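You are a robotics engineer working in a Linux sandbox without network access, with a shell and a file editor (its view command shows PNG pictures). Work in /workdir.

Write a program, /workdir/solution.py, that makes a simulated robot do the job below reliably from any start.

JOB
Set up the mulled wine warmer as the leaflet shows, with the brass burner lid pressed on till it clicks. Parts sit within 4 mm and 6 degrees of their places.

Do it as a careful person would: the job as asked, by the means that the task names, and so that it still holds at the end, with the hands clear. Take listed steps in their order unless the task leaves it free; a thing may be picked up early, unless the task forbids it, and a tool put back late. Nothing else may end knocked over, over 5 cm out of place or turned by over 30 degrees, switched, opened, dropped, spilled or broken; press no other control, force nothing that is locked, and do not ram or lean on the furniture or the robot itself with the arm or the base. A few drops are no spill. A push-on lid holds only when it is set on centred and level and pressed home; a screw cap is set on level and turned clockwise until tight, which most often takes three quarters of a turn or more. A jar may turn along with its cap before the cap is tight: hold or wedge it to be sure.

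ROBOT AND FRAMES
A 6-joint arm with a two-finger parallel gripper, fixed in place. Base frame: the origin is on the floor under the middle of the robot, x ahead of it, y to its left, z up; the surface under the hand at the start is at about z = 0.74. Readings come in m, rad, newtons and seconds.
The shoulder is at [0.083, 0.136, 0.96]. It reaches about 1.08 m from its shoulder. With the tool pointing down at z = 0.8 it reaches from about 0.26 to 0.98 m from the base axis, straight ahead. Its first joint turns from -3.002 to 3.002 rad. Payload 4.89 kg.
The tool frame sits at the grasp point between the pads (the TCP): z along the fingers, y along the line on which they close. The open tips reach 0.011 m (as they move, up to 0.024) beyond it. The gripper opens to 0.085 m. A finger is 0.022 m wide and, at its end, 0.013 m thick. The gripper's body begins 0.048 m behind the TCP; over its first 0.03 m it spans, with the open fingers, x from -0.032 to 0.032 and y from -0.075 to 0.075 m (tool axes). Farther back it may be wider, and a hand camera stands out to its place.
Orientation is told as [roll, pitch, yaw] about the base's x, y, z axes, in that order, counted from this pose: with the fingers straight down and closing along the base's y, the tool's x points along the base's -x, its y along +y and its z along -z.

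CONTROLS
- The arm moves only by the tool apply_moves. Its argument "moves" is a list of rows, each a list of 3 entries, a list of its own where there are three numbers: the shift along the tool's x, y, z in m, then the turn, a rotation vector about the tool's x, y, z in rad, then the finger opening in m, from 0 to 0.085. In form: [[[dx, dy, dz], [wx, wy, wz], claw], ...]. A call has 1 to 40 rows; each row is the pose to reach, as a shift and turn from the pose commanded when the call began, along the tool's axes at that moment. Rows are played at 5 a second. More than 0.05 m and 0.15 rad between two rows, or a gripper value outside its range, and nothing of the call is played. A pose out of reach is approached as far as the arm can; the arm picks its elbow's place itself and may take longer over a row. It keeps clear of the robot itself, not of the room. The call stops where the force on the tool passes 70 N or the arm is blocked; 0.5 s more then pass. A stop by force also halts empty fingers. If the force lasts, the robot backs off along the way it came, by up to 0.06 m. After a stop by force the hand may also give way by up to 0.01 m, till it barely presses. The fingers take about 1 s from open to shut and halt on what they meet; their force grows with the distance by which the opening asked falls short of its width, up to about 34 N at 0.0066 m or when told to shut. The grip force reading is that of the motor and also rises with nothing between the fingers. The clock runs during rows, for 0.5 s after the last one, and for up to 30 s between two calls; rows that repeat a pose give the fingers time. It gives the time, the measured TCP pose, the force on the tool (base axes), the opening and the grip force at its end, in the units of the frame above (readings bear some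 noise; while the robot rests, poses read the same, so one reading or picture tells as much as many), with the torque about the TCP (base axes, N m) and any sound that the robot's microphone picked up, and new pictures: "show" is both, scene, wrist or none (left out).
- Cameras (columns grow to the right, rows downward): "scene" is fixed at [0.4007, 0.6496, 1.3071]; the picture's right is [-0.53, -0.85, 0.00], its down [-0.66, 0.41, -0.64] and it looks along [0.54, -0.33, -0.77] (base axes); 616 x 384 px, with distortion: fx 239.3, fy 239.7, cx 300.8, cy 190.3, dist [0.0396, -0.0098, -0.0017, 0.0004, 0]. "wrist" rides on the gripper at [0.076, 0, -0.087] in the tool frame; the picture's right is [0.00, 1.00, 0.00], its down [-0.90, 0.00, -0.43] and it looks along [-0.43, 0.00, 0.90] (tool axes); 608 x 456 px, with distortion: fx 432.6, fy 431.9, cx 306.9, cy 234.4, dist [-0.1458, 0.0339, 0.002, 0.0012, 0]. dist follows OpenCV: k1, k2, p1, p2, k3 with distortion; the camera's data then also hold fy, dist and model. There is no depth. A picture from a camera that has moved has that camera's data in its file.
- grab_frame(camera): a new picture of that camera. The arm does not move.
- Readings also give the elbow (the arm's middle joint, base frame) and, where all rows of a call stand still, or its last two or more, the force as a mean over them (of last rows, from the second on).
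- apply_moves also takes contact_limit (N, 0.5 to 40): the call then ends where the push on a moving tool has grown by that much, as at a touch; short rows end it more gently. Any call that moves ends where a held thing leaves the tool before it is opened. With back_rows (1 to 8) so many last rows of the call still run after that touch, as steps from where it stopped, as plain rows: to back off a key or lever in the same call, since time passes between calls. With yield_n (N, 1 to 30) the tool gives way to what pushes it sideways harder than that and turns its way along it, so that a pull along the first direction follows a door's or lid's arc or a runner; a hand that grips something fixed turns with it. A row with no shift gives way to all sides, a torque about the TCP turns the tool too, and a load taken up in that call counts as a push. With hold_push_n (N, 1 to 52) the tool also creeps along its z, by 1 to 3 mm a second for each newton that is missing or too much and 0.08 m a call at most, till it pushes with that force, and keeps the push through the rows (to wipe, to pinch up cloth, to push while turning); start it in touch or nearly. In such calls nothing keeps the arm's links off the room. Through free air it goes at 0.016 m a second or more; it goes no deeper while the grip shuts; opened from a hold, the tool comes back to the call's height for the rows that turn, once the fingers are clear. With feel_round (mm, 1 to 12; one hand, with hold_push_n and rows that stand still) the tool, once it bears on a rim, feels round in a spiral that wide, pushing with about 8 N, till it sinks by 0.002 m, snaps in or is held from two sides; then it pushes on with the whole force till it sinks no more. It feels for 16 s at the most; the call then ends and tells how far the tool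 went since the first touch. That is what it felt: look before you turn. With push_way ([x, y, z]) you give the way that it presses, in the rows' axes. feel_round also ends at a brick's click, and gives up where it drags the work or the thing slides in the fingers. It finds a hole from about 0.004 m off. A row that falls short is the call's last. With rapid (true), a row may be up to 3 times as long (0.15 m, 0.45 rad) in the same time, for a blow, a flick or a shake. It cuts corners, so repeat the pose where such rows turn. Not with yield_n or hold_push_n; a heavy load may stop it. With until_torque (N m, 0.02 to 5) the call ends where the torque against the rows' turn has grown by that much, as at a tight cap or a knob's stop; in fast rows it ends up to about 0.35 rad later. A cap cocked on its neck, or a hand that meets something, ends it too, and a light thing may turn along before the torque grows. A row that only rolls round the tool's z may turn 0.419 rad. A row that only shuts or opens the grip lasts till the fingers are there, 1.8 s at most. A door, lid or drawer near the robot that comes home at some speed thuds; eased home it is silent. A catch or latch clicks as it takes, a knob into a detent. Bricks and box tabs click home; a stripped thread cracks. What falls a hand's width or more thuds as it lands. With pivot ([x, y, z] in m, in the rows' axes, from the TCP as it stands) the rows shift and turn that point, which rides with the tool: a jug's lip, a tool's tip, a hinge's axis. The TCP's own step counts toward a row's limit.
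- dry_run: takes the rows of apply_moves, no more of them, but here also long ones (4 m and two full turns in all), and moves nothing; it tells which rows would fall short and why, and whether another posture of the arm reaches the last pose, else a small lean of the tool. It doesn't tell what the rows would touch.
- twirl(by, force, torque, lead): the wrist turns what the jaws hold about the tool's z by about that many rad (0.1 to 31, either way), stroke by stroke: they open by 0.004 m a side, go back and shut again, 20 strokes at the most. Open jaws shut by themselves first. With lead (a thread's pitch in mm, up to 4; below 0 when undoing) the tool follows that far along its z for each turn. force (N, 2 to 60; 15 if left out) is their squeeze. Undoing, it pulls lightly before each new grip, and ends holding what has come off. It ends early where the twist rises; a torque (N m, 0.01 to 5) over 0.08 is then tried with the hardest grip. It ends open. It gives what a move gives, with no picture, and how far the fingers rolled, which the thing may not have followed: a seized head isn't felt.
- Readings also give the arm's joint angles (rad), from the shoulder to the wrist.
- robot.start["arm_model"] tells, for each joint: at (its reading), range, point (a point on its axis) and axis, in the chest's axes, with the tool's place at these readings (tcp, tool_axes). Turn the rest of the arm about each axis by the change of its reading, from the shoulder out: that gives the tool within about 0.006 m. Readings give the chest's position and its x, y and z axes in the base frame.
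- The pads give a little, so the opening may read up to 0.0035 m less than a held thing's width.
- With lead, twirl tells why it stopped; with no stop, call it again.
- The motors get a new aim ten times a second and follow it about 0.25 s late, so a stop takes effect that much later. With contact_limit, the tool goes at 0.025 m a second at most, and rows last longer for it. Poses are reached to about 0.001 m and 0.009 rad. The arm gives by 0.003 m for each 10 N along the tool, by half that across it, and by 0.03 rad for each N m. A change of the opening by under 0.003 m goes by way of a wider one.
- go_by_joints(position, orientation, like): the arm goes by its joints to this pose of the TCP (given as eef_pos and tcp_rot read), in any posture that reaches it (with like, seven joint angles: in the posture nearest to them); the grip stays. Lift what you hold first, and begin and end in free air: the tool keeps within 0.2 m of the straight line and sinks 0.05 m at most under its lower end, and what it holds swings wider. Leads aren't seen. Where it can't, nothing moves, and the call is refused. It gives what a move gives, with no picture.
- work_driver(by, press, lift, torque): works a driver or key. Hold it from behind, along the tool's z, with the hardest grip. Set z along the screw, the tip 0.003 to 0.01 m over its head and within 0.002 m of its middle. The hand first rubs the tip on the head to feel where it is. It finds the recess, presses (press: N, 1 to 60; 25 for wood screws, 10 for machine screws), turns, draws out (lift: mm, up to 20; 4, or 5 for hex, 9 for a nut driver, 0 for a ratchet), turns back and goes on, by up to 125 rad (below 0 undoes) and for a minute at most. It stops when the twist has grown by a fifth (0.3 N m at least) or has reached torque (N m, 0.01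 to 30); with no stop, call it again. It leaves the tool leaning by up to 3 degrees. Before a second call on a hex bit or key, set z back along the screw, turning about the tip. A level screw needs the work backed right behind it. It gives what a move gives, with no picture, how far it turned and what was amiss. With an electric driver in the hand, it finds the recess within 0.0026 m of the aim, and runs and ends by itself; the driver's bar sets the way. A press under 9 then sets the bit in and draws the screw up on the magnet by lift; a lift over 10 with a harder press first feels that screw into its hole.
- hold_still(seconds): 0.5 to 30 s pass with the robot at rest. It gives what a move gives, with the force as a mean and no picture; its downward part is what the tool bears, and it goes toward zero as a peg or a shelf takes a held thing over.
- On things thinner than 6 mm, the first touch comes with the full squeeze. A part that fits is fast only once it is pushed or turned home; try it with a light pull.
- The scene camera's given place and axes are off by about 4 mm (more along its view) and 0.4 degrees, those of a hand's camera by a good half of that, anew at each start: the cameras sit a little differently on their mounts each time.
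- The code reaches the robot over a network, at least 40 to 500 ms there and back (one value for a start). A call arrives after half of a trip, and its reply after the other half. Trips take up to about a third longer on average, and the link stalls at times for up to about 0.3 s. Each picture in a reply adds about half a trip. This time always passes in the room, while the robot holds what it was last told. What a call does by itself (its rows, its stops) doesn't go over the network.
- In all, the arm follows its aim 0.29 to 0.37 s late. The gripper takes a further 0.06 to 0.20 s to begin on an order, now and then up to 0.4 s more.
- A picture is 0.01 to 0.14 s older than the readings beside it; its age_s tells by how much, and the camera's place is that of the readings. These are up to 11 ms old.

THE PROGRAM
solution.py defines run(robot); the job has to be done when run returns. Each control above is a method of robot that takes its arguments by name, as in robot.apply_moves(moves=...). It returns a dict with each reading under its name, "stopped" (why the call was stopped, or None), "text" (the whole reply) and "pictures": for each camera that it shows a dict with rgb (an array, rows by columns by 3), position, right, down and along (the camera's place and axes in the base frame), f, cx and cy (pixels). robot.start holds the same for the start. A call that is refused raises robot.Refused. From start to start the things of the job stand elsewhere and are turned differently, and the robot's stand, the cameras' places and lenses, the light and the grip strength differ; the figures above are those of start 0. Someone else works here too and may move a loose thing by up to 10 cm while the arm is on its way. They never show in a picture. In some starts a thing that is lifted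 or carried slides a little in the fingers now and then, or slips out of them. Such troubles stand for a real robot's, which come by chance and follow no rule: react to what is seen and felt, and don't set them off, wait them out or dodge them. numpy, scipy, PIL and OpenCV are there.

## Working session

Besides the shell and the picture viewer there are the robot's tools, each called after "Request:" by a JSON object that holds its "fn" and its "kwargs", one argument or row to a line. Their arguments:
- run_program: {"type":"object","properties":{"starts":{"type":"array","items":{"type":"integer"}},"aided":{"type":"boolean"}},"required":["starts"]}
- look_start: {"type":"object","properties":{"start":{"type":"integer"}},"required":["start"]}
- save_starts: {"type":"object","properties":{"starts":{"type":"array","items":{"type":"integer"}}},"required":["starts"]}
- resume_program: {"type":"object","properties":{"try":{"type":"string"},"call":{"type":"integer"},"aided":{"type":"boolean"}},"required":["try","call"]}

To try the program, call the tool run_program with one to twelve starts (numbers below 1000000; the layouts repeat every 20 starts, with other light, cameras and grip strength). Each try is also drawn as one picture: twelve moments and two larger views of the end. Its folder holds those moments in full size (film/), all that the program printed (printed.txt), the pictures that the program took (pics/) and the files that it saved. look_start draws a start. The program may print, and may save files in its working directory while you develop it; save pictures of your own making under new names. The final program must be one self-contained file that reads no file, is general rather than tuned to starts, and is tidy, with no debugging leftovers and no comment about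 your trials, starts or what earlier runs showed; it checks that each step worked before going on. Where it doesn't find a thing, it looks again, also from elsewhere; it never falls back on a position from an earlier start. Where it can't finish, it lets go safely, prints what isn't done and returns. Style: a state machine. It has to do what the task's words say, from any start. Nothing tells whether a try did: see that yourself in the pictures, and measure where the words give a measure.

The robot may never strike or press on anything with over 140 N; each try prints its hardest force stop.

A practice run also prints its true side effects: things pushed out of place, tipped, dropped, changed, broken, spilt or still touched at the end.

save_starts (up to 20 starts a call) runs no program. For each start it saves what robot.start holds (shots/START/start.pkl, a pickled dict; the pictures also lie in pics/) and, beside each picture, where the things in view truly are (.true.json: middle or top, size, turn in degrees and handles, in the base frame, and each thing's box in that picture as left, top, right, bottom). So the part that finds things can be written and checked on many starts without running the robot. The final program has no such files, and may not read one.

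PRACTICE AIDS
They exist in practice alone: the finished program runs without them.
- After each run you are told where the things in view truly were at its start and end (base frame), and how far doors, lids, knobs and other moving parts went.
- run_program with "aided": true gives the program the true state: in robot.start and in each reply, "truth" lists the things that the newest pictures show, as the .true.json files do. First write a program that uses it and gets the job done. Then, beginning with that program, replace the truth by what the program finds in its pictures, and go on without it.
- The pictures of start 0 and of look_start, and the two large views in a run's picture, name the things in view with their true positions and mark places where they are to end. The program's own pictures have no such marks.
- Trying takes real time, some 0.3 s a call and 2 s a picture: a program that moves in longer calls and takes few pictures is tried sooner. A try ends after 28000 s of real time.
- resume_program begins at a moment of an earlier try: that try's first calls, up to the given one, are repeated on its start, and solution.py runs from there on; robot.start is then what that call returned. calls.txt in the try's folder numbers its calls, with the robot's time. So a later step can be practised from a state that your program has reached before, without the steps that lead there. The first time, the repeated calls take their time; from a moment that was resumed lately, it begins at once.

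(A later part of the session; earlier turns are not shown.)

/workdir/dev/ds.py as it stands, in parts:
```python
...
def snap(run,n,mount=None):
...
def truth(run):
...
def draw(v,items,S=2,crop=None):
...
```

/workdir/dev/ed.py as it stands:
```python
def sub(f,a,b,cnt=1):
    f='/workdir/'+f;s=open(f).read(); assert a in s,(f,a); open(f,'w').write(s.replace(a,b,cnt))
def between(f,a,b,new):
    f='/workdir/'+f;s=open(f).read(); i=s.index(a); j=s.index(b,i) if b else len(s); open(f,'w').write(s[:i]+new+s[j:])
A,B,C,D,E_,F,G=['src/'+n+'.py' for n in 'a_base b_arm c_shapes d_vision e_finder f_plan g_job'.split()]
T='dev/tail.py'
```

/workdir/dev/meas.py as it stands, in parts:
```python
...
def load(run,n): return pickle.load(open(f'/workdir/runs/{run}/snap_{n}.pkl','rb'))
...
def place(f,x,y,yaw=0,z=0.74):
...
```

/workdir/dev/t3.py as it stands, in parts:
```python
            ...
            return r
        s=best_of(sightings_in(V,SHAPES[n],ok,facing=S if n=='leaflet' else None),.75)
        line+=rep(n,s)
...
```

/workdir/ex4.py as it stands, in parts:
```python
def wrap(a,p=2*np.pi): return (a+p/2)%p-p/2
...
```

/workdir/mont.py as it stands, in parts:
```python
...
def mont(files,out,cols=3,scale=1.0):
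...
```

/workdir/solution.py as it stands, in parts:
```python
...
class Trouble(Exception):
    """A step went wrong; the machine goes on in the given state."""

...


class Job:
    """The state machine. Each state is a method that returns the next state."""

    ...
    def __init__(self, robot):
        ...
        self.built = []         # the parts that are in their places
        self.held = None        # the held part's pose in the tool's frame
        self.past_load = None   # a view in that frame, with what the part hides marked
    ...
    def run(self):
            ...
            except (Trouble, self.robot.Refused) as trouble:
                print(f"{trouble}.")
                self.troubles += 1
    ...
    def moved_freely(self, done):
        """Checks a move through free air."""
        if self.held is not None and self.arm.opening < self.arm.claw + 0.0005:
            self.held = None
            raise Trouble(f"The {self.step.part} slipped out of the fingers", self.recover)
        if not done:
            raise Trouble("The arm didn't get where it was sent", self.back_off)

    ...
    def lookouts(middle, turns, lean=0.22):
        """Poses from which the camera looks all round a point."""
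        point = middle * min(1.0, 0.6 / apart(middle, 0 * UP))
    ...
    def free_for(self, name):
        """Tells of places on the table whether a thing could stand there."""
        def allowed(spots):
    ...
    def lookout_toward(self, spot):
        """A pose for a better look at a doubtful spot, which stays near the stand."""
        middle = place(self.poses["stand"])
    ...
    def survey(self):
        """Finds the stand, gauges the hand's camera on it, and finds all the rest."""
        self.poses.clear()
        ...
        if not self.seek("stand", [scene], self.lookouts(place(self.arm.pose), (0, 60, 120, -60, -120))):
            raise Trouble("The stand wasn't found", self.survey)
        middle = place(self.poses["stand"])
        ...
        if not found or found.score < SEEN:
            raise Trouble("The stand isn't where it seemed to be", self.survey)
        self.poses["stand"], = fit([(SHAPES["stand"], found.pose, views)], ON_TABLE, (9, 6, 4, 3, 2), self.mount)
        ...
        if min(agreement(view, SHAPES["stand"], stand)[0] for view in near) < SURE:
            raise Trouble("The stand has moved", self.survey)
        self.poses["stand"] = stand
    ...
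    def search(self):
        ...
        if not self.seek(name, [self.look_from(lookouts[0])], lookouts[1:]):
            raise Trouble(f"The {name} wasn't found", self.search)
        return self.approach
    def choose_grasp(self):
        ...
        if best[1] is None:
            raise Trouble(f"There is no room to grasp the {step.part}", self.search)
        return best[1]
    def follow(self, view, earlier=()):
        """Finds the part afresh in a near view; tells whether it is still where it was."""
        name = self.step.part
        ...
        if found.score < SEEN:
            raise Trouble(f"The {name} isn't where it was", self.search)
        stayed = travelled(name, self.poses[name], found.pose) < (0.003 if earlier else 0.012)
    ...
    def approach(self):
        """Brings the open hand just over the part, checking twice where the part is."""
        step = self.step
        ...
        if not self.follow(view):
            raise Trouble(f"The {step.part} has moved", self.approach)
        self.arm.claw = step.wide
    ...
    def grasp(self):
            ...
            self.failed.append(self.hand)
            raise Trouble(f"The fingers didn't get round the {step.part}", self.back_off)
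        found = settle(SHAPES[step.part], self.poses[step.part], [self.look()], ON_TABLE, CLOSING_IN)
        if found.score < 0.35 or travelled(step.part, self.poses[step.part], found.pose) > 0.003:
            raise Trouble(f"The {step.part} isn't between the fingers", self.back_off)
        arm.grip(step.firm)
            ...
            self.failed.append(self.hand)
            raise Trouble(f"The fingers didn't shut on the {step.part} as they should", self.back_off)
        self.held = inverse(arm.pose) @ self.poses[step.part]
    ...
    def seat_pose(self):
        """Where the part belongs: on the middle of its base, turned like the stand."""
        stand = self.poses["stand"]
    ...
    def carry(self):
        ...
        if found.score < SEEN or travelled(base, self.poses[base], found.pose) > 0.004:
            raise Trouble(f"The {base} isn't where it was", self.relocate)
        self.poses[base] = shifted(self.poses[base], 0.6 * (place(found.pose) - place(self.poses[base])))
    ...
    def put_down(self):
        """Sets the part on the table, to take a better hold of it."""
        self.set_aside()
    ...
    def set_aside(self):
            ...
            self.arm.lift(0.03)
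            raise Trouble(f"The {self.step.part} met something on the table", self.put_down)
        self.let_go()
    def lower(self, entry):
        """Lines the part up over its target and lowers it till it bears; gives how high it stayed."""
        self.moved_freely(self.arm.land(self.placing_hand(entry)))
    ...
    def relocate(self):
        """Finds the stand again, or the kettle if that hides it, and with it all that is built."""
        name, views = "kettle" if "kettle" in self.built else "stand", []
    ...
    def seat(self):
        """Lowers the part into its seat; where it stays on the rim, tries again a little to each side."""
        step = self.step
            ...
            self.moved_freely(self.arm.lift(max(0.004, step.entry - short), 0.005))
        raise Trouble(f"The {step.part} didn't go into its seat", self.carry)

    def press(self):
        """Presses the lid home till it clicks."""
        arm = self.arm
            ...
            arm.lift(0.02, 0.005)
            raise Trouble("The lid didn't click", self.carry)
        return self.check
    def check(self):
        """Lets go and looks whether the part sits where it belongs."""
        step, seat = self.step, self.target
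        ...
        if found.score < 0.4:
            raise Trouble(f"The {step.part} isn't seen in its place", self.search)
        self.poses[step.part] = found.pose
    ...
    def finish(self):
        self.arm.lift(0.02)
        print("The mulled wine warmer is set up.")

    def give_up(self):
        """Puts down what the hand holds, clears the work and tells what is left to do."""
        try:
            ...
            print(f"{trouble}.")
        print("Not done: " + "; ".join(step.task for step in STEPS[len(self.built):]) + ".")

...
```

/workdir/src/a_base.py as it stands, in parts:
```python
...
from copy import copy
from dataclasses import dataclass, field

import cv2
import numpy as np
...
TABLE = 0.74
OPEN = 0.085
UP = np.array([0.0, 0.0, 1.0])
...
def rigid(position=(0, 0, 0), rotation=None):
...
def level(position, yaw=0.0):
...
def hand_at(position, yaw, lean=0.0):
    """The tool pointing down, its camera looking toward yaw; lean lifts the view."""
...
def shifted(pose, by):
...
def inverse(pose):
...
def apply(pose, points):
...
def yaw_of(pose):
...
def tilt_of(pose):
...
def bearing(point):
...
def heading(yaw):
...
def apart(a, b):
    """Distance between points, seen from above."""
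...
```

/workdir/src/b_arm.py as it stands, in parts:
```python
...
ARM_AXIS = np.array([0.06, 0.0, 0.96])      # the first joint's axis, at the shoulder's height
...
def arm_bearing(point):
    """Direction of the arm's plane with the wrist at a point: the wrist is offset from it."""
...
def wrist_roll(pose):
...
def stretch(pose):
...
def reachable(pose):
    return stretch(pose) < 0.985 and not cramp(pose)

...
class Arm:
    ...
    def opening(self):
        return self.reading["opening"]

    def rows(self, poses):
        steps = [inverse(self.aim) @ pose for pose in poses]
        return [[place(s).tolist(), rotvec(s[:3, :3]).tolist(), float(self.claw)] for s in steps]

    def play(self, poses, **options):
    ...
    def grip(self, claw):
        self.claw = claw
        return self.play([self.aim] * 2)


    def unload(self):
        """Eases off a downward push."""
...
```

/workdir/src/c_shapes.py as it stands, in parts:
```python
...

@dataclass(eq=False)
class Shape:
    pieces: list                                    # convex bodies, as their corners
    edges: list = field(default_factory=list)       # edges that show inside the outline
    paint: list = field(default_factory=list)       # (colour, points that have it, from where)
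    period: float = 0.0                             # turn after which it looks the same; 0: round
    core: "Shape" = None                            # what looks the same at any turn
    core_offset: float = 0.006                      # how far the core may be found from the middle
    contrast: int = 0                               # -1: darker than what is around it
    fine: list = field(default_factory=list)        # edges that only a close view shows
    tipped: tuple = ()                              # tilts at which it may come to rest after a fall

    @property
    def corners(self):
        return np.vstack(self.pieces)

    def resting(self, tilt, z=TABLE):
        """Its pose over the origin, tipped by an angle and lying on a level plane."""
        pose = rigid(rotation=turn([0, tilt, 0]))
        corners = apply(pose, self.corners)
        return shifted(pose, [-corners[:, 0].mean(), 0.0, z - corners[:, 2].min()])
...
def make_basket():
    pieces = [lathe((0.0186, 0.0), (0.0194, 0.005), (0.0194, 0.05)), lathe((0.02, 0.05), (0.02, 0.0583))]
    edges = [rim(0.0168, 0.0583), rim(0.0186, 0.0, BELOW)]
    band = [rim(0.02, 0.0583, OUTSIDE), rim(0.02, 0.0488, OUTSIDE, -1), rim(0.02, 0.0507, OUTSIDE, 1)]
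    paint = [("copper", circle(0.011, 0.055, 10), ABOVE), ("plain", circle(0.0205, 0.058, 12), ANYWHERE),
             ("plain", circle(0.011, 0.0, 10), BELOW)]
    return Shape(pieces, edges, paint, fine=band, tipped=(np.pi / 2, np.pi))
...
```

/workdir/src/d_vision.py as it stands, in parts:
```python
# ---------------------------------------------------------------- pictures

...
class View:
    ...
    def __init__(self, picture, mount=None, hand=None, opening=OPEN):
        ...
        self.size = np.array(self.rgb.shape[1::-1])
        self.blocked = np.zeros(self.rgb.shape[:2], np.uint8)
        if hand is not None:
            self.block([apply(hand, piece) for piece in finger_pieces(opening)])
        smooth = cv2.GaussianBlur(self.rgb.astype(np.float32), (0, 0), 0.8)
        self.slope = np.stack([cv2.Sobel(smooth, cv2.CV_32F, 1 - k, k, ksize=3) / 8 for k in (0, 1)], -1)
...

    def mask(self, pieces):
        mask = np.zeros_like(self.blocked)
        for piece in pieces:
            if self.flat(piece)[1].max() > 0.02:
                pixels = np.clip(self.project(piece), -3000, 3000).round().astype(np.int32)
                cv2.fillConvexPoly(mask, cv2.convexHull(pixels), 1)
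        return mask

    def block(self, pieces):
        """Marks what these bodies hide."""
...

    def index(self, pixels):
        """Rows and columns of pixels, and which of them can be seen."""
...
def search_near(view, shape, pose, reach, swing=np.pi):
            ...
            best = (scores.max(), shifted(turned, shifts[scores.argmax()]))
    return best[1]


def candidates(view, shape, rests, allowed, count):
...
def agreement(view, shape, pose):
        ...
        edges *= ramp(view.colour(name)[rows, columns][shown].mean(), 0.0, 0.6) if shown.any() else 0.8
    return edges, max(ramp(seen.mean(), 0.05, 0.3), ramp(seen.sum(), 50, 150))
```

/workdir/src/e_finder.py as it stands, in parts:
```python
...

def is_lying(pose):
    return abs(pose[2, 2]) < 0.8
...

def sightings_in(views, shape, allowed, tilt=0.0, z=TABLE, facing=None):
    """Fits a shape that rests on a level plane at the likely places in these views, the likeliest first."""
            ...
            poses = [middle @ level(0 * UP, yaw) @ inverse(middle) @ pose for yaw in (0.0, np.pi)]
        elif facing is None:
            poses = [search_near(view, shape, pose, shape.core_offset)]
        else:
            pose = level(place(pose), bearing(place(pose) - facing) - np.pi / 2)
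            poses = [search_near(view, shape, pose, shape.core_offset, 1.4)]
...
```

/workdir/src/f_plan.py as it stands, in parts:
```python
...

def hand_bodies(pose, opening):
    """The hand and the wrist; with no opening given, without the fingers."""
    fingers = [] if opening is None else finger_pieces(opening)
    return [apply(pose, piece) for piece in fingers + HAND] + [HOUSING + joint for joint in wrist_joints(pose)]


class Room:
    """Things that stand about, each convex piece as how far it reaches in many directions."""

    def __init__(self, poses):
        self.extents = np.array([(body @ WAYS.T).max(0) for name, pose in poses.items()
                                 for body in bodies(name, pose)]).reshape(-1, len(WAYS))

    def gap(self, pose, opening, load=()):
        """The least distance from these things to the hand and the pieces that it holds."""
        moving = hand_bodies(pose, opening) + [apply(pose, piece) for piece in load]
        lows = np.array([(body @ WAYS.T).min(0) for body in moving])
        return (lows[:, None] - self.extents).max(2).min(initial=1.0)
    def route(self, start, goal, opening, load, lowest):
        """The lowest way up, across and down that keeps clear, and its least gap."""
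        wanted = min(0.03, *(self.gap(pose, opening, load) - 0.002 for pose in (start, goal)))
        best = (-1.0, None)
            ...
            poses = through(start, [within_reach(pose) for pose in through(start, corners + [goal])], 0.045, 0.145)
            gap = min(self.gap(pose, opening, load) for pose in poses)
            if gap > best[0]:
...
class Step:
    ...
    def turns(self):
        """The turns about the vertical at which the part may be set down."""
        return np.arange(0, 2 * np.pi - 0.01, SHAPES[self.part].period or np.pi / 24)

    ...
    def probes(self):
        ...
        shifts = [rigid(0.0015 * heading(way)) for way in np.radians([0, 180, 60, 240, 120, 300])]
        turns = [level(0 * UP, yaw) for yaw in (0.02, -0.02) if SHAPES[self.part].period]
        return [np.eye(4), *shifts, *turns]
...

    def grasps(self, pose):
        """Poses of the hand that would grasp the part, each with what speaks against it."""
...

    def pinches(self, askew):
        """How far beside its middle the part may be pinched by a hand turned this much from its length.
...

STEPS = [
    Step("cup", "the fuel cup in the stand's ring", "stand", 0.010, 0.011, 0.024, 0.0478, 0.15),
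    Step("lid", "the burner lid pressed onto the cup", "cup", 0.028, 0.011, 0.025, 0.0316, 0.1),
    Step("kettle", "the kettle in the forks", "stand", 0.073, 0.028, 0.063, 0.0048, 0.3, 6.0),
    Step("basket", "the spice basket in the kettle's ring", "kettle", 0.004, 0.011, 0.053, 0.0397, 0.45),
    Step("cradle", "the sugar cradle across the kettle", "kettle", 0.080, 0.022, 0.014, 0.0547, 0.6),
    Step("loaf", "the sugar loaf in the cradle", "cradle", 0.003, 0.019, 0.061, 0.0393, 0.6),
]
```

```bash
cd /workdir && cat > dev/g2.py <<'E'
exec(open('/workdir/dev/ds.py').read())
def test(run,name,first,count):
    run='/workdir/runs/'+run;fs=[f[-7:-4] for f in sorted(glob.glob(run+'/snap_*.pkl')) if int(f[-7:-4])>=first][:count]
    for n in fs:
        d=pickle.load(open(f'{run}/snap_{n}.pkl','rb'));v=snap(run,n,d['mount']);t=v.truth.get(name)
        j=Job.__new__(Job);j.poses=d['poses'];j.poses.pop(name,None);sh=SHAPES[name];line=f'{run[-11:]} {n} {name} {"in view" if t else "-"}';t0=time.process_time()
        for tilt in (0.,*sh.tipped):
            S=list(sightings_in([v],sh,j.free_for(name),tilt));hit=[s for s in S if t and apart(apply(s.pose,UP*t['size'][2]/2),t['centre'])<.012]
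            line+=f" | {np.degrees(tilt):.0f}: true {max([s.score for s in hit],default=0):.2f} false {max([s.score for s in S if not any(s is h for h in hit)],default=0):.2f}"
            if hit and tilt: b=max(hit,key=lambda s:s.score);line+=f" err {apart(apply(b.pose,UP*t['size'][2]/2),t['centre'])*1e3:.1f} yaw {np.degrees(yaw_of(b.pose)):.0f}"
        print(line,f'{time.process_time()-t0:.0f}s',flush=True)
if __name__=='__main__':
    for a in sys.argv[1:]: r,n,f,c=a.split(':');test(r,n,int(f),int(c))
E
grep -h -m1 -A6 "slipped out\|loaf isn't seen" runs/019_start19/log.txt runs/019_start2/log.txt | grep -c look
python3 dev/g2.py 018_start15:cup:32:4 018_start19:cup:50:4 018_start16:basket:103:5 > /tmp/a1 & python3 dev/g2.py 019_start19:loaf:194:5 019_start2:loaf:159:5 019_start14:loaf:244:2 > /tmp/a2; wait; cat /tmp/a1 /tmp/a2
```

```text
2
018_start15 032 cup in view | 0: true 0.00 false 0.00 | 90: true 0.57 false 0.56 err 1.0 yaw -46 | 180: true 0.81 false 0.00 err 0.7 yaw 3 13s
018_start15 034 cup in view | 0: true 0.00 false 0.00 | 90: true 0.00 false 0.47 | 180: true 0.00 false 0.43 13s
018_start15 036 cup in view | 0: true 0.00 false 0.00 | 90: true 0.00 false 0.77 | 180: true 0.51 false 0.32 err 1.4 yaw 1 14s
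018_start15 038 cup in view | 0: true 0.00 false 0.00 | 90: true 0.00 false 0.42 | 180: true 0.67 false 0.44 err 3.7 yaw -2 14s
018_start19 050 cup in view | 0: true 0.00 false 0.00 | 90: true 0.53 false 0.62 err 2.0 yaw -170 | 180: true 0.57 false 0.32 err 0.3 yaw 1 12s
018_start19 052 cup in view | 0: true 0.00 false 0.00 | 90: true 0.62 false 0.50 err 6.0 yaw 47 | 180: true 0.61 false 0.45 err 1.5 yaw 2 11s
018_start19 054 cup in view | 0: true 0.00 false 0.00 | 90: true 0.00 false 0.61 | 180: true 0.55 false 0.53 err 1.2 yaw 0 8s
018_start19 056 cup in view | 0: true 0.00 false 0.00 | 90: true 0.00 false 0.47 | 180: true 0.00 false 0.43 8s
018_start16 103 basket in view | 0: true 0.00 false 0.00 | 90: true 0.54 false 0.74 err 0.8 yaw -75 | 180: true 0.00 false 0.43 12s
018_start16 105 basket in view | 0: true 0.00 false 0.35 | 90: true 0.58 false 0.60 err 2.7 yaw -81 | 180: true 0.00 false 0.46 13s
018_start16 107 basket in view | 0: true 0.00 false 0.00 | 90: true 0.56 false 0.46 err 2.2 yaw -80 | 180: true 0.00 false 0.51 11s
018_start16 109 basket in view | 0: true 0.00 false 0.33 | 90: true 0.67 false 0.54 err 0.4 yaw -75 | 180: true 0.00 false 0.48 11s
018_start16 111 basket in view | 0: true 0.00 false 0.00 | 90: true 0.60 false 0.57 err 0.5 yaw -71 | 180: true 0.00 false 0.65 13s
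019_start19 196 loaf in view | 0: true 0.00 false 0.39 | 93: true 0.98 false 0.54 err 1.4 yaw 102 17s
019_start19 198 loaf in view | 0: true 0.00 false 0.59 | 93: true 0.00 false 0.55 13s
019_start19 200 loaf in view | 0: true 0.00 false 0.31 | 93: true 0.00 false 0.36 11s
019_start19 202 loaf in view | 0: true 0.00 false 0.41 | 93: true 0.98 false 0.40 err 1.0 yaw 102 13s
019_start19 204 loaf in view | 0: true 0.00 false 0.00 | 93: true 0.00 false 0.48 11s
/019_start2 161 loaf in view | 0: true 0.00 false 0.40 | 93: true 0.99 false 0.46 err 1.0 yaw -155 13s
/019_start2 163 loaf in view | 0: true 0.00 false 0.56 | 93: true 0.97 false 0.59 err 1.1 yaw -155 10s
/019_start2 165 loaf in view | 0: true 0.00 false 0.57 | 93: true 0.42 false 0.52 err 4.1 yaw -162 11s
/019_start2 167 loaf in view | 0: true 0.00 false 0.36 | 93: true 0.00 false 0.48 11s
/019_start2 169 loaf in view | 0: true 0.00 false 0.35 | 93: true 0.78 false 0.47 err 0.8 yaw -155 9s
019_start14 245 loaf in view | 0: true 0.00 false 0.00 | 93: true 0.00 false 0.52 13s
```

```bash
cd /workdir && cat > dev/g3.py <<'E'
exec(open('/workdir/dev/ds.py').read())
ims=[]
for a in sys.argv[1:]:
    run,name,n,tilt=a.split(':');run='/workdir/runs/'+run
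    d=pickle.load(open(f'{run}/snap_{n}.pkl','rb'));v=snap(run,n,d['mount'])
    j=Job.__new__(Job);j.poses=d['poses'];j.poses.pop(name,None);sh=SHAPES[name]
    S=sorted(sightings_in([v],sh,j.free_for(name),min((0,*sh.tipped),key=lambda t:abs(t-np.radians(float(tilt))))),key=lambda s:-s.score)[:2]
    for s in S:
        im=draw(v,[(sh,s.pose)],4,22);im=cv2.resize(im,None,fx=380/max(im.shape),fy=380/max(im.shape),interpolation=cv2.INTER_AREA);cv2.putText(im,f'{n} {s.score:.2f}',(3,20),0,.7,(0,0,255),2);ims.append(im)
mont(ims,'/workdir/pics/a.png',4)
E
python3 dev/g3.py 018_start15:cup:036:90 018_start15:cup:036:180 018_start16:basket:103:90 018_start16:basket:109:90 018_start16:basket:111:180 018_start19:cup:052:180
```

```text
(no output)
```

View /workdir/pics/a.png

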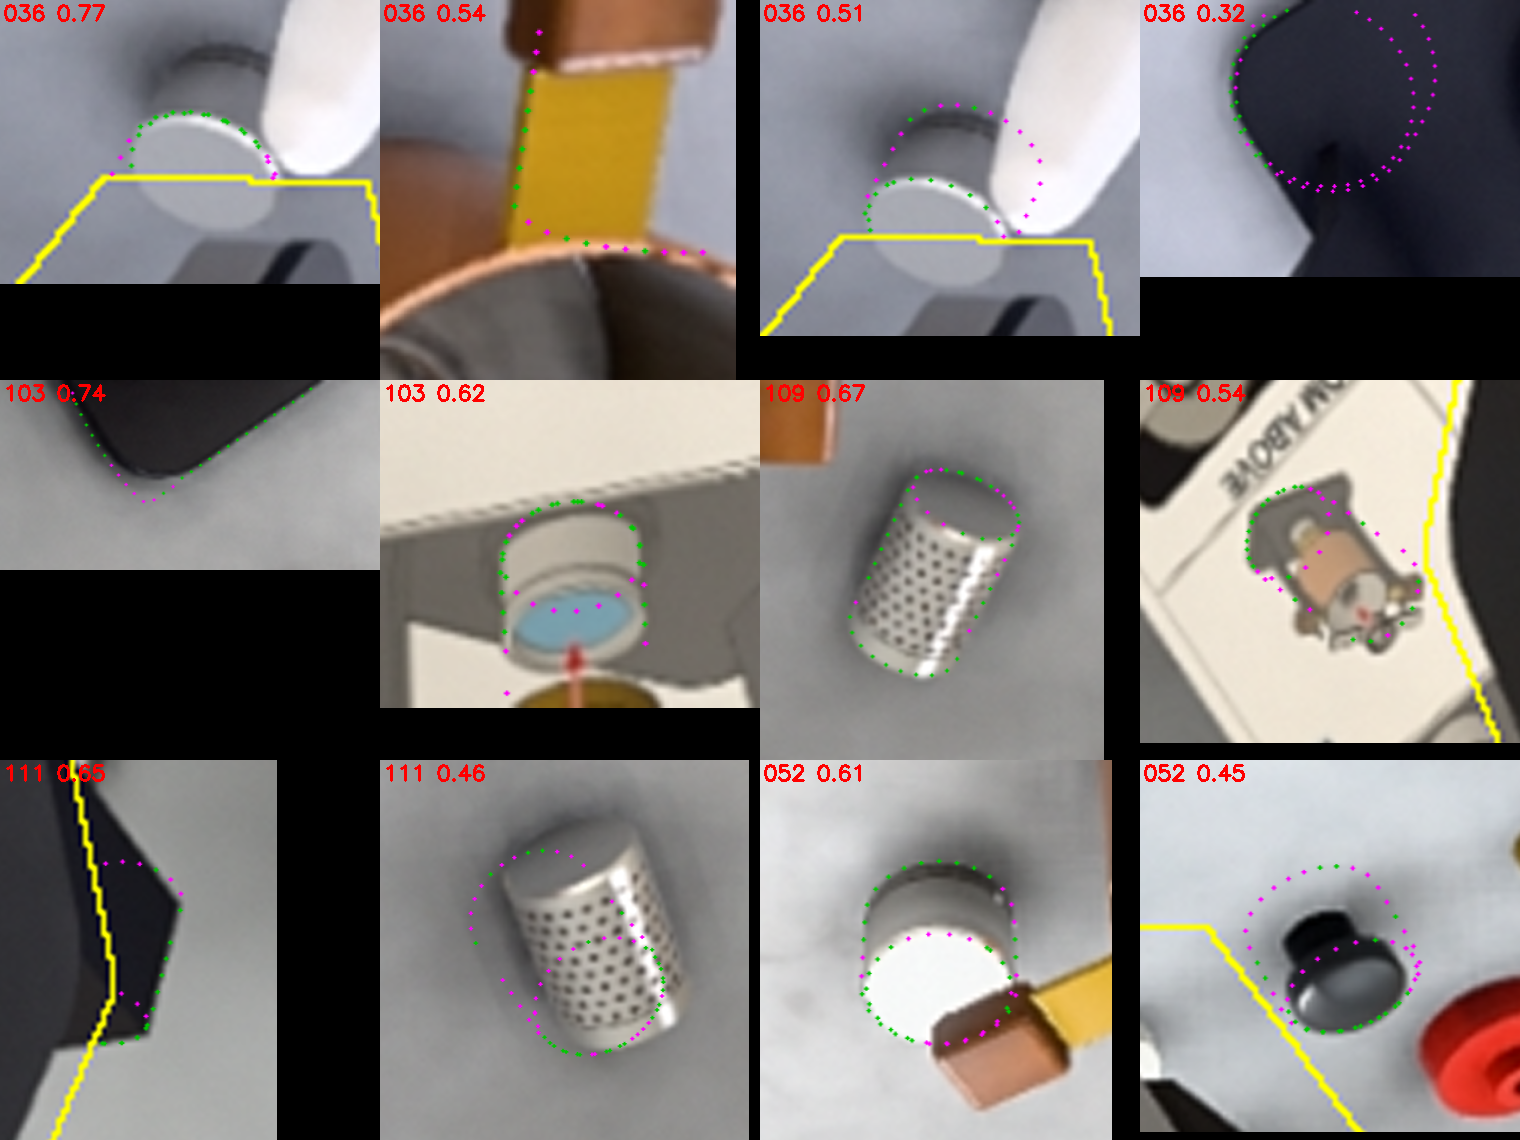

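```bash
cd /workdir && python3 - <<'E'
exec(open('/workdir/dev/ed.py').read())
sub(C,"lathe((0.0186, 0.0), (0.0194, 0.005), (0.0194, 0.05))","lathe((0.019, 0.0), (0.0197, 0.004), (0.0197, 0.05))")
sub(C,"rim(0.0186, 0.0, BELOW)","rim(0.019, 0.0, BELOW)")
sub(C,"""             ("plain", circle(0.011, 0.0, 10), BELOW)]""","""             ("plain", circle(0.011, 0.0, 10), BELOW),
             ("pierced", box([-0.018], (-0.006, 0.006), (0.015, 0.025, 0.035)), facing(heading(np.pi), 45))]""")
sub(D,"""                blue=""","""                pierced=ramp(edges - self.noise, 1, 5) * (1 - tinted),
                blue=""")
sub(D,"max(ramp(seen.mean(), 0.05, 0.3), ramp(seen.sum(), 50, 150))","max(ramp(seen.mean(), 0.2, 0.7), ramp(seen.sum(), 40, 130))")
between(D,"    def block(self","    def index(",'''    def past(self, pieces):
        """The same picture less what these bodies hide."""
        view = copy(self)
        view.blocked = self.blocked | self.mask(pieces)
        return view

''')
between(D,"    def mask(self","    def past(",'''    def mask(self, pieces):
        mask = np.zeros(self.rgb.shape[:2], np.uint8)
        for piece in pieces:
            if self.flat(piece)[1].max() > 0.02:
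                pixels = np.clip(self.project(piece), -3000, 3000).round().astype(np.int32)
                cv2.fillConvexPoly(mask, cv2.convexHull(pixels), 1)
        return cv2.dilate(mask, np.ones((7, 7), np.uint8))

''')
sub(D,"""        self.blocked = np.zeros(self.rgb.shape[:2], np.uint8)
        if hand is not None:
            self.block([apply(hand, piece) for piece in finger_pieces(opening)])
""","""        self.blocked = self.mask([] if hand is None else [apply(hand, piece) for piece in finger_pieces(opening)])
""")
# ---------------- arm
sub(B,"""    return stretch(pose) < 0.985 and not cramp(pose)""","""    return stretch(pose) < 0.985 and not cramp(pose) and min(joint[2] for joint in wrist_joints(pose)) > TABLE + 0.09""")
sub(B,"""        return self.reading["opening"]
""","""        return self.reading["opening"]

    @property
    def holds(self):
        return self.opening > 0.002 and self.reading["grip_force"] > 1.0
""")
sub(B,"""        return self.play([self.aim] * 2)


""","""        return self.play([self.aim] * 2)

""")
# ---------------- plan
between(F,"def hand_bodies","class Room",'''def hand_bodies(pose, opening):
    """With no opening given, without the fingers."""
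    return [apply(pose, piece) for piece in ([] if opening is None else finger_pieces(opening)) + HAND]


def headroom(pose, opening):
    """How far the hand stays over the table."""
    return np.vstack(hand_bodies(pose, opening))[:, 2].min() - TABLE


def lean_of(hand):
    return np.pi - tilt_of(hand)


''')
sub(F,"""        moving = hand_bodies(pose, opening) + [apply(pose, piece) for piece in load]
""","""        moving = hand_bodies(pose, opening) + [HOUSING + joint for joint in wrist_joints(pose)]
        moving += [apply(pose, piece) for piece in load]
""")
between(F,"        wanted = min(0.03","            gap = min(self.gap","""        wanted = min(0.025, *(self.gap(pose, opening, load) - 0.002 for pose in (start, goal)))
        best = (-1.0, None)
        for height in max(start[2, 3], goal[2, 3], lowest) + np.arange(9) * 0.03:
            corners = [shifted(pose, (height - pose[2, 3]) * UP) for pose in (start, goal)]
            poses = [within_reach(pose) for pose in through(start, corners + [goal])]
            poses = through(start, poses, 0.045, 0.145)
""")
sub(F,'''keeps clear, and its least gap."""''','''keeps clear."""''')
sub(F,"""                break
        return best
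""","""                break
        return best[1]
""")
between(F,"@dataclass\nclass Step","    @property\n    def turns",'''@dataclass
class Step:
    """One step of the leaflet."""
    part: str
    task: str
    base: str               # what the part rests on
    rise: float             # its underside over that of its base
    entry: float            # how far over its seat it still touches nothing
    pinch: tuple            # how high over its underside it is pinched, and how wide it is there
    waist: tuple            # the same, for a part that has tipped over
    lean: float             # how far the hand may lean at the seat
    squeeze: float = 0.0026  # how much narrower the fingers are asked to shut
    touch: float = 3.5      # the push that tells of the seat, in newtons
    topples: tuple = ()     # a tilt from which it falls onto its underside

    @property
    def shape(self):
        return SHAPES[self.part]

''')
between(F,"    def grasps(self","    def pinches",'''    def width(self, pose):
        return (self.waist if is_tipped(pose) else self.pinch)[1]

    def grasps(self, pose):
        """Poses of the hand that would grasp the part, each with what speaks against it."""
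        if is_tipped(pose):
            yield from self.righting_grasps(pose)
            return
        for lean in (0.0, 0.15, -0.15, 0.3, -0.3, 0.45, -0.45, 0.6, -0.6):
            for yaw in np.radians(np.arange(0, 360, 15)):
                for side, cost in self.pinches(wrap(yaw, np.pi)):
                    pinch = (self.pinch[0] + 0.008 * abs(lean)) * UP + side * heading(yaw + np.pi / 2)
                    cost += 2 * abs(lean) + (abs(lean) > self.lean + 0.01)
                    yield pose @ backed(hand_at(pinch, yaw, lean), PAD), cost

    def righting_grasps(self, pose):
        """The hand leans toward the part's top, and stands it up by leaning the other way."""
        height, width = self.waist
        yaws = bearing(pose[:3, 2]) + np.array([0, np.pi]) if is_lying(pose) else yaw_of(pose) + self.turns
        for yaw in yaws[::max(1, len(yaws) // 16)]:
            for lean in np.arange(-14, 13) * 0.075:
                hand = backed(hand_at(apply(pose, height * UP), yaw, lean), PAD)
                lift = max(0.0, 0.003 - headroom(hand, width))
                hand = shifted(hand, lift * UP)
                held = self.squared(inverse(hand) @ pose)
                if lift < 0.01 and Room({self.part: pose}).gap(hand, None) > 0.002:
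                    for rest in self.rests(held)[:1]:
                        gains = tilt_of(rest) < tilt_of(pose) - 0.5
                        yield hand, lean ** 2 + lean_of(rest @ inverse(held)) ** 2 + 0.3 * (lean > 0) + 3 * (not gains)

    def squared(self, held):
        """A round part's pose in the hand, spun to have its y axis along the tool's."""
        return held if self.shape.period else held @ level(0 * UP, np.arctan2(-held[1, 0], held[1, 1]))

    def rests(self, held):
        """Poses over the origin in which the hand could leave the part on the table, the most upright first."""
        rests = []
        for tilt in sorted((0.0, *self.topples, *self.shape.tipped)):
            for sign in (1, -1):
                rest = self.shape.resting(sign * tilt, TABLE + 0.016 * (tilt in self.topples))
                hand = rest @ inverse(held)
                if lean_of(hand) < 1.25 and headroom(hand, self.waist[1]) > 0.001:
                    rests.append(rest)
                    break
        return rests

''')
between(F,"STEPS = [",None,'''STEPS = [
    Step("cup", "the fuel cup in the stand's ring", "stand", 0.010, 0.011, (0.024, 0.0478), (0.021, 0.0478), 0.15),
    Step("lid", "the burner lid pressed onto the cup", "cup", 0.028, 0.011, (0.025, 0.0316), (0.005, 0.0545), 0.1,
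         topples=(1.08,)),
    Step("kettle", "the kettle in the forks", "stand", 0.073, 0.028, (0.063, 0.0052), (0.063, 0.0052), 0.3,
         squeeze=0.0052, touch=6.0),
    Step("basket", "the spice basket in the kettle's ring", "kettle", 0.004, 0.011, (0.053, 0.0397), (0.03, 0.039), 0.45),
    Step("cradle", "the sugar cradle across the kettle", "kettle", 0.080, 0.022, (0.014, 0.0547), (0.008, 0.0547), 0.6,
         topples=(1.0,)),
    Step("loaf", "the sugar loaf in the cradle", "cradle", 0.003, 0.019, (0.052, 0.0405), (0.04, 0.042), 0.6,
         squeeze=0.0034),
]
''')
sub(E_,"def is_lying","def is_tipped(pose):\n    return pose[2, 2] < 0.8\n\n\ndef is_lying")
sub(F,"SHAPES[self.part].period or","self.shape.period or");sub(F,"if SHAPES[self.part].period]","if self.shape.period]")
E
cat > src/g_job.py <<'E'
# ---------------------------------------------------------------- the job

SURE = 0.7              # a score that tells a thing from others at a distance
SEEN = 0.55             # one that confirms it where it is expected
HINT = 0.4              # one that is worth a closer look
HIGH = 1.16             # from here the hand surveys the table
FAR, NEAR = 0.19, 0.065  # from this far back the hand looks at a part before it grasps it
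WIDE, LOOSE = 0.024, 0.014  # how much wider than a part the fingers open to take it, and to leave it
PINCHED = (0.0003, 0.0002, 0.001, 0.003, 0.005, 0.005)
HANGING = (0.003, 0.003, 0.003, 0.04, 0.04, 0.04)
IN_PLACE = (0.005, 0.005, 1e-5, 1e-5, 1e-5, 0.003)


class Trouble(Exception):
    """A step went wrong; the machine goes on in the given state."""

    def __init__(self, what, state):
        super().__init__(what)
        self.state = state


class Job:
    """The state machine. Each state is a method that returns the next state."""

    TROUBLES = 12       # for each step

    def __init__(self, robot):
        self.robot = robot
        self.arm = Arm(robot)
        self.mount = np.zeros(6)
        self.poses = {}         # where things were seen last
        self.built = []         # the parts that are in their places
        self.held = None        # the held part's pose in the tool's frame
        self.past_load = None   # a view in that frame, less what the part hides
        self.hand = None        # the pose that the hand is making for
        self.target = None      # and that for the held part
        self.area = None        # the outline of what is known to be table
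        self.failed = []        # poses of the hand that were tried for this part in vain
        self.troubles = 0

    @property
    def step(self):
        return STEPS[len(self.built)]

    def run(self, state):
        while state:
            try:
                state = state()
            except (Trouble, self.robot.Refused) as trouble:
                print(f"{trouble}.")
                self.troubles += 1
                state = getattr(trouble, "state", self.back_off) if self.troubles <= self.TROUBLES else self.give_up

    # ------------------------------------------------------------ moving

    def room(self, *left_out):
        return Room({name: pose for name, pose in self.poses.items() if name not in left_out})

    def load(self):
        return [] if self.held is None else bodies(self.step.part, self.held)

    def outside(self, point):
        """How far a point lies beyond what is known to be table."""
        return 0.0 if self.area is None else max(0.0, -cv2.pointPolygonTest(self.area, tuple(point[:2]), True))

    def exposure(self, hand):
        """How far the hand or the wrist is out where there may be a wall."""
        return max(0.0, *(self.outside(point) - 0.08 for point in (place(hand), wrist_joints(hand)[0])
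                          if apart(point, ARM_AXIS) > 0.45))

    def moved_freely(self, done):
        """Checks a move through free air."""
        if self.held is not None and not self.arm.holds:
            self.held = None
            raise Trouble(f"The {self.step.part} slipped out of the fingers", self.recover)
        if not done:
            raise Trouble("The arm didn't get where it was sent", self.back_off)

    def route(self, start, goal):
        room = self.room() if self.held is None else self.room(self.step.part)
        lowest = TABLE if "leaflet" in self.poses else 1.12
        return room.route(start, within_reach(goal), max(self.arm.claw, self.arm.opening), self.load(), lowest)

    def travel(self, goal):
        poses = self.route(self.arm.aim, goal)
        guard = dict(contact_limit=15) if self.exposure(goal) > 0.02 else {}
        self.moved_freely(self.arm.play(poses + poses[-1:], **guard))

    def placing_hand(self, rise=0.0):
        return shifted(self.target @ inverse(self.held), rise * UP)

    def lower(self, entry):
        """Lines the part up over its target and lowers it till it bears; gives how high it stayed."""
        self.moved_freely(self.arm.land(self.placing_hand(entry)))
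        self.arm.lift(-entry - 0.006, 0.0012, contact_limit=self.step.touch)
        self.moved_freely(True)
        return self.arm.pose[2, 3] - self.placing_hand()[2, 3]

    def let_go(self):
        self.poses[self.step.part] = self.target
        self.held = None
        self.arm.grip(self.arm.opening + LOOSE)

    def set_aside(self):
        """Leaves the part on the table, as nearly upright as the hold allows."""
        self.target = self.choose_spot()
        self.gauge_hold(self.look_from(self.placing_hand(0.04)))
        self.moved_freely(self.arm.move(self.placing_hand(0.014), 0.013))
        if not on_table(self.step.shape, self.target):
            self.moved_freely(self.arm.move(self.placing_hand(), 0.003))
        elif self.lower(0.01) > 0.008:
            self.arm.lift(0.03)
            raise Trouble(f"The {self.step.part} met something on the table", self.put_down)
        self.let_go()
        self.moved_freely(self.arm.move(within_reach(backed(self.arm.aim, 0.1)), 0.015))

    # ------------------------------------------------------------ seeing

    def look(self):
        picture = self.robot.grab_frame(camera="wrist")["pictures"]["wrist"]
        return View(picture, self.mount, self.arm.pose, self.arm.opening)

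    def look_from(self, goal):
        self.travel(goal)
        return self.look()

    @staticmethod
    def lookouts(middle, turns, lean=0.22):
        """Poses from which the camera looks all round a point."""
        point = middle * min(1.0, 0.6 / apart(middle, 0 * UP))
        return [hand_at([*point[:2], HIGH], bearing(point) + np.radians(by), lean) for by in turns]

    def lookout_toward(self, spot):
        """A pose for a better look at a doubtful spot, which stays near the stand."""
        middle = place(self.poses["stand"])
        way = bearing(spot - middle)
        point = middle + heading(way) * np.clip(apart(spot, middle) - 0.12, 0.0, 0.32)
        return hand_at([*point[:2], 1.08], way)

    def over_stand(self, z):
        """Two poses of the hand over the stand, its camera clear of the forks."""
        middle = place(self.poses["stand"])
        yaw = arm_bearing(middle)
        yaw += wrap(yaw_of(self.poses["stand"]) + np.pi / 2 - yaw, np.pi)
        return [hand_at([*middle[:2], z], yaw + by) for by in (0.0, -np.sign(yaw - arm_bearing(middle)) * 2.0)]

    def free_for(self, name):
        """Tells of places on the table whether a thing could stand there."""
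        def allowed(spots):
            free = apart(spots, ARM_AXIS) < 1.15
            if "stand" in self.poses:
                free &= apart(spots, place(self.poses["stand"])) < 0.75
            for other, pose in self.poses.items():
                x, y, _ = np.moveaxis(apply(inverse(pose), spots), -1, 0)
                if other == "leaflet":
                    free &= (other == name) | (y < 0) | (abs(x + 0.134) > 0.22)
                elif other != name and name != "stand":
                    free &= np.hypot(x, y) > 0.035
            return free
        return allowed

    def find(self, name, views):
        toward = place(self.poses["stand"]) if name == "leaflet" else None
        return best_of(sightings_in(views, SHAPES[name], self.free_for(name), toward=toward), SURE + 0.05)

    def seek(self, name, views, lookouts):
        """Finds a standing thing in the views, or else from one lookout after another."""
        lookouts, doubted = list(lookouts), []
        while True:
            found = self.find(name, views)
            if found and found.score >= SURE:
                self.poses[name] = found.pose
                return True
            if found and found.score > HINT and len(doubted) < 4 and "stand" in self.poses \
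                    and all(apart(place(found.pose), spot) > 0.02 for spot in doubted):
                doubted.append(place(found.pose))
                views = [self.look_from(self.lookout_toward(doubted[-1]))]
            elif lookouts:
                views = [self.look_from(lookouts.pop(0))]
            else:
                return False

    def fallen(self, views, spot, reach):
        """Sightings of the part near a spot, any way up, on the table or on the warmer; the best first."""
        step, middle, free = self.step, place(self.poses["stand"]), self.free_for(self.step.part)
        known = [body for name, pose in self.poses.items() for body in bodies(name, pose)]
        bare = [view.past(known) for view in views]
        found = [found for tilt in (0.0, *step.shape.tipped) for found in sightings_in(
            bare, step.shape, lambda spots: free(spots) & (apart(spots, spot) < reach), tilt)]
        if reach < 0.2 and apart(spot, middle) < reach + 0.11:
            heights = {0.01, round(step.level, 2), *(0.08, 0.15) * ("kettle" in self.built)}
            found += [found for height in heights for tilt in (0.0, *step.shape.tipped) for found in sightings_in(
                views, step.shape, lambda spots: apart(spots, middle) < 0.11, tilt, TABLE + height)]
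        return sorted(found, key=lambda found: -found.score)

    def examine(self, spot, reach):
        """Looks closely at a spot from two sides; tells whether the part was found there."""
        middle, room = place(self.poses["stand"]), self.room()
        if apart(spot, middle) < 0.14:
            hands = self.over_stand(1.06)
        else:
            hands = []
            for yaw in bearing(spot - [*self.area.mean((0, 1)), 0.0]) + np.array([-0.7, 0.7]):
                point = spot - heading(yaw) * max(0.03, self.outside(spot))
                hands.append(max((within_reach(hand_at([*point[:2], z], yaw)) for z in (0.96, 1.01, 1.06, 1.11)),
                                 key=lambda hand: min(room.gap(hand, OPEN), 0.05)))
        for found in self.fallen([self.look_from(hand) for hand in hands], spot, reach)[:1]:
            if found.score >= SEEN + 0.05:
                self.poses[self.step.part] = found.pose
        return self.step.part in self.poses

    def follow(self, view, earlier=()):
        """Finds the part afresh in a near view; tells whether it is still where it was."""
        name, shape = self.step.part, self.step.shape
        found = best_of(sightings_near(view, shape, self.poses[name]), SURE)
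        if found.score < SEEN:
            self.failed.append(self.hand)
            raise Trouble(f"The {name} isn't where it was", self.search)
        stayed = travelled(name, self.poses[name], found.pose) < (0.003 if earlier else 0.012)
        if stayed:
            found = settle(shape, found.pose, [view, *earlier], freedom(shape, found.pose))
        self.poses[name] = found.pose
        return stayed

    def gauge_hold(self, view):
        """Looks whether the part has slid down between the fingers, or the kettle has swung."""
        name, shape, near, down = self.step.part, self.step.shape, view.from_hand(), -view.hand[2, :3]
        if name == "kettle":
            found = settle(shape, self.held, [near], HANGING, (4, 3, 2, 2))
            if found.score < SURE:
                guesses = [nudge([0, 0, by, 0, swing, 0]) @ self.held for swing in (0, 0.2, -0.2) for by in (0, 0.008)]
                other = best_of((settle(shape, guess, [near], HANGING, (20, 13, 8, 5, 3, 2, 2)) for guess in guesses),
                                SURE + 0.05)
                found = other if other.score > found.score + 0.1 else found
            if found.score > HINT:
                self.held = found.pose
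        else:
            guesses = [shifted(self.held, by * down) for by in np.arange(-0.006, 0.0121, 0.0015)]
            found = best_of((settle(shape, guess, [near], PINCHED, (3, 2, 2)) for guess in guesses), 1.0)
            slid = (place(found.pose) - place(self.held)) @ down
            if found.score > SEEN and abs(slid) > 0.0015:
                self.held = shifted(self.held, slid * down)
        self.poses[name] = view.hand @ self.held
        self.past_load = near.past(self.load())

    def look_past_load(self, name):
        """A view of a thing from a point that is low and on the way to the seat."""
        view, points = self.past_load, apply(self.poses[name], SHAPES[name].corners)
        here, over, room = self.arm.aim, self.placing_hand(self.step.entry + 0.02), self.room(self.step.part)
        rated = []
        for shift in box(*[np.arange(-5, 6) * 0.04] * 2, (0.0, 0.04, 0.09, 0.15)):
            hand = shifted(over, shift)
            if reachable(hand) and self.outside(place(hand @ self.held)) < 0.03:
                seen = view.index(view.project(points, hand @ view.pose))[2].mean()
                way = apart(place(here), place(hand)) + np.linalg.norm(shift)
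                rated.append((2 * max(0.0, 0.5 - seen) + 0.5 * way + shift[2], hand))
        roomy = (pair for pair in sorted(rated, key=lambda pair: pair[0])
                 if room.gap(pair[1], self.arm.opening, self.load()) > 0.018)

        def cost(pair):
            return pair[0] + 2 * max(pose[2, 3] for pose in self.route(here, pair[1]) + self.route(pair[1], over))
        view = self.look_from(min(islice(roomy, 12), key=cost, default=(0.0, shifted(over, 0.15 * UP)))[1])
        self.gauge_hold(view)
        return view.past(bodies(self.step.part, self.poses[self.step.part]))

    # ------------------------------------------------------------ choosing

    def choose_grasp(self):
        step, pose, room = self.step, self.poses[self.step.part], self.room(self.step.part)
        wide, best = step.width(pose) + WIDE, (np.inf, None)
        for hand, cost in step.grasps(pose):
            above = backed(hand, NEAR)
            cost += sum(np.abs(hand - other).max() < 0.2 for other in self.failed) + 20 * self.exposure(above)
            if reachable(hand) and reachable(above) and cost + awkwardness(above, 1.0) < best[0]:
                load = bodies(step.part, inverse(hand) @ pose)
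                coming = [backed(hand, by) for by in (0.0, 0.03, 0.11, 0.15, FAR)]
                leaving = [shifted(above, z * UP) for z in (0.0, 0.04, 0.08, 0.12)]
                gap = min([room.gap(within_reach(pose), wide) for pose in coming]
                          + [room.gap(within_reach(pose), wide, load) for pose in leaving])
                if gap > 0.002 and cost + awkwardness(above, gap) < best[0]:
                    best = (cost + awkwardness(above, gap), hand)
        if best[1] is None:
            raise Trouble(f"There is no room to grasp the {step.part}", self.search)
        return best[1]

    def seat_pose(self):
        """Where the part belongs: on the middle of its base, turned like the stand."""
        stand = self.poses["stand"]
        x, y, _ = apply(inverse(stand), place(self.poses[self.step.base]))
        return stand @ rigid([x, 0.0 if self.step.part == "cradle" else y, self.step.level])

    def choose_turn(self):
        """The part on its seat, turned so as to leave the hand most room."""
        step, loose = self.step, self.arm.opening + LOOSE
        around, under = self.room(step.part, *self.built), self.room(step.part)
        best = (np.inf, None)
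        for yaw in step.turns:
            target = self.seat_pose() @ level(0 * UP, yaw)
            hand = target @ inverse(self.held)
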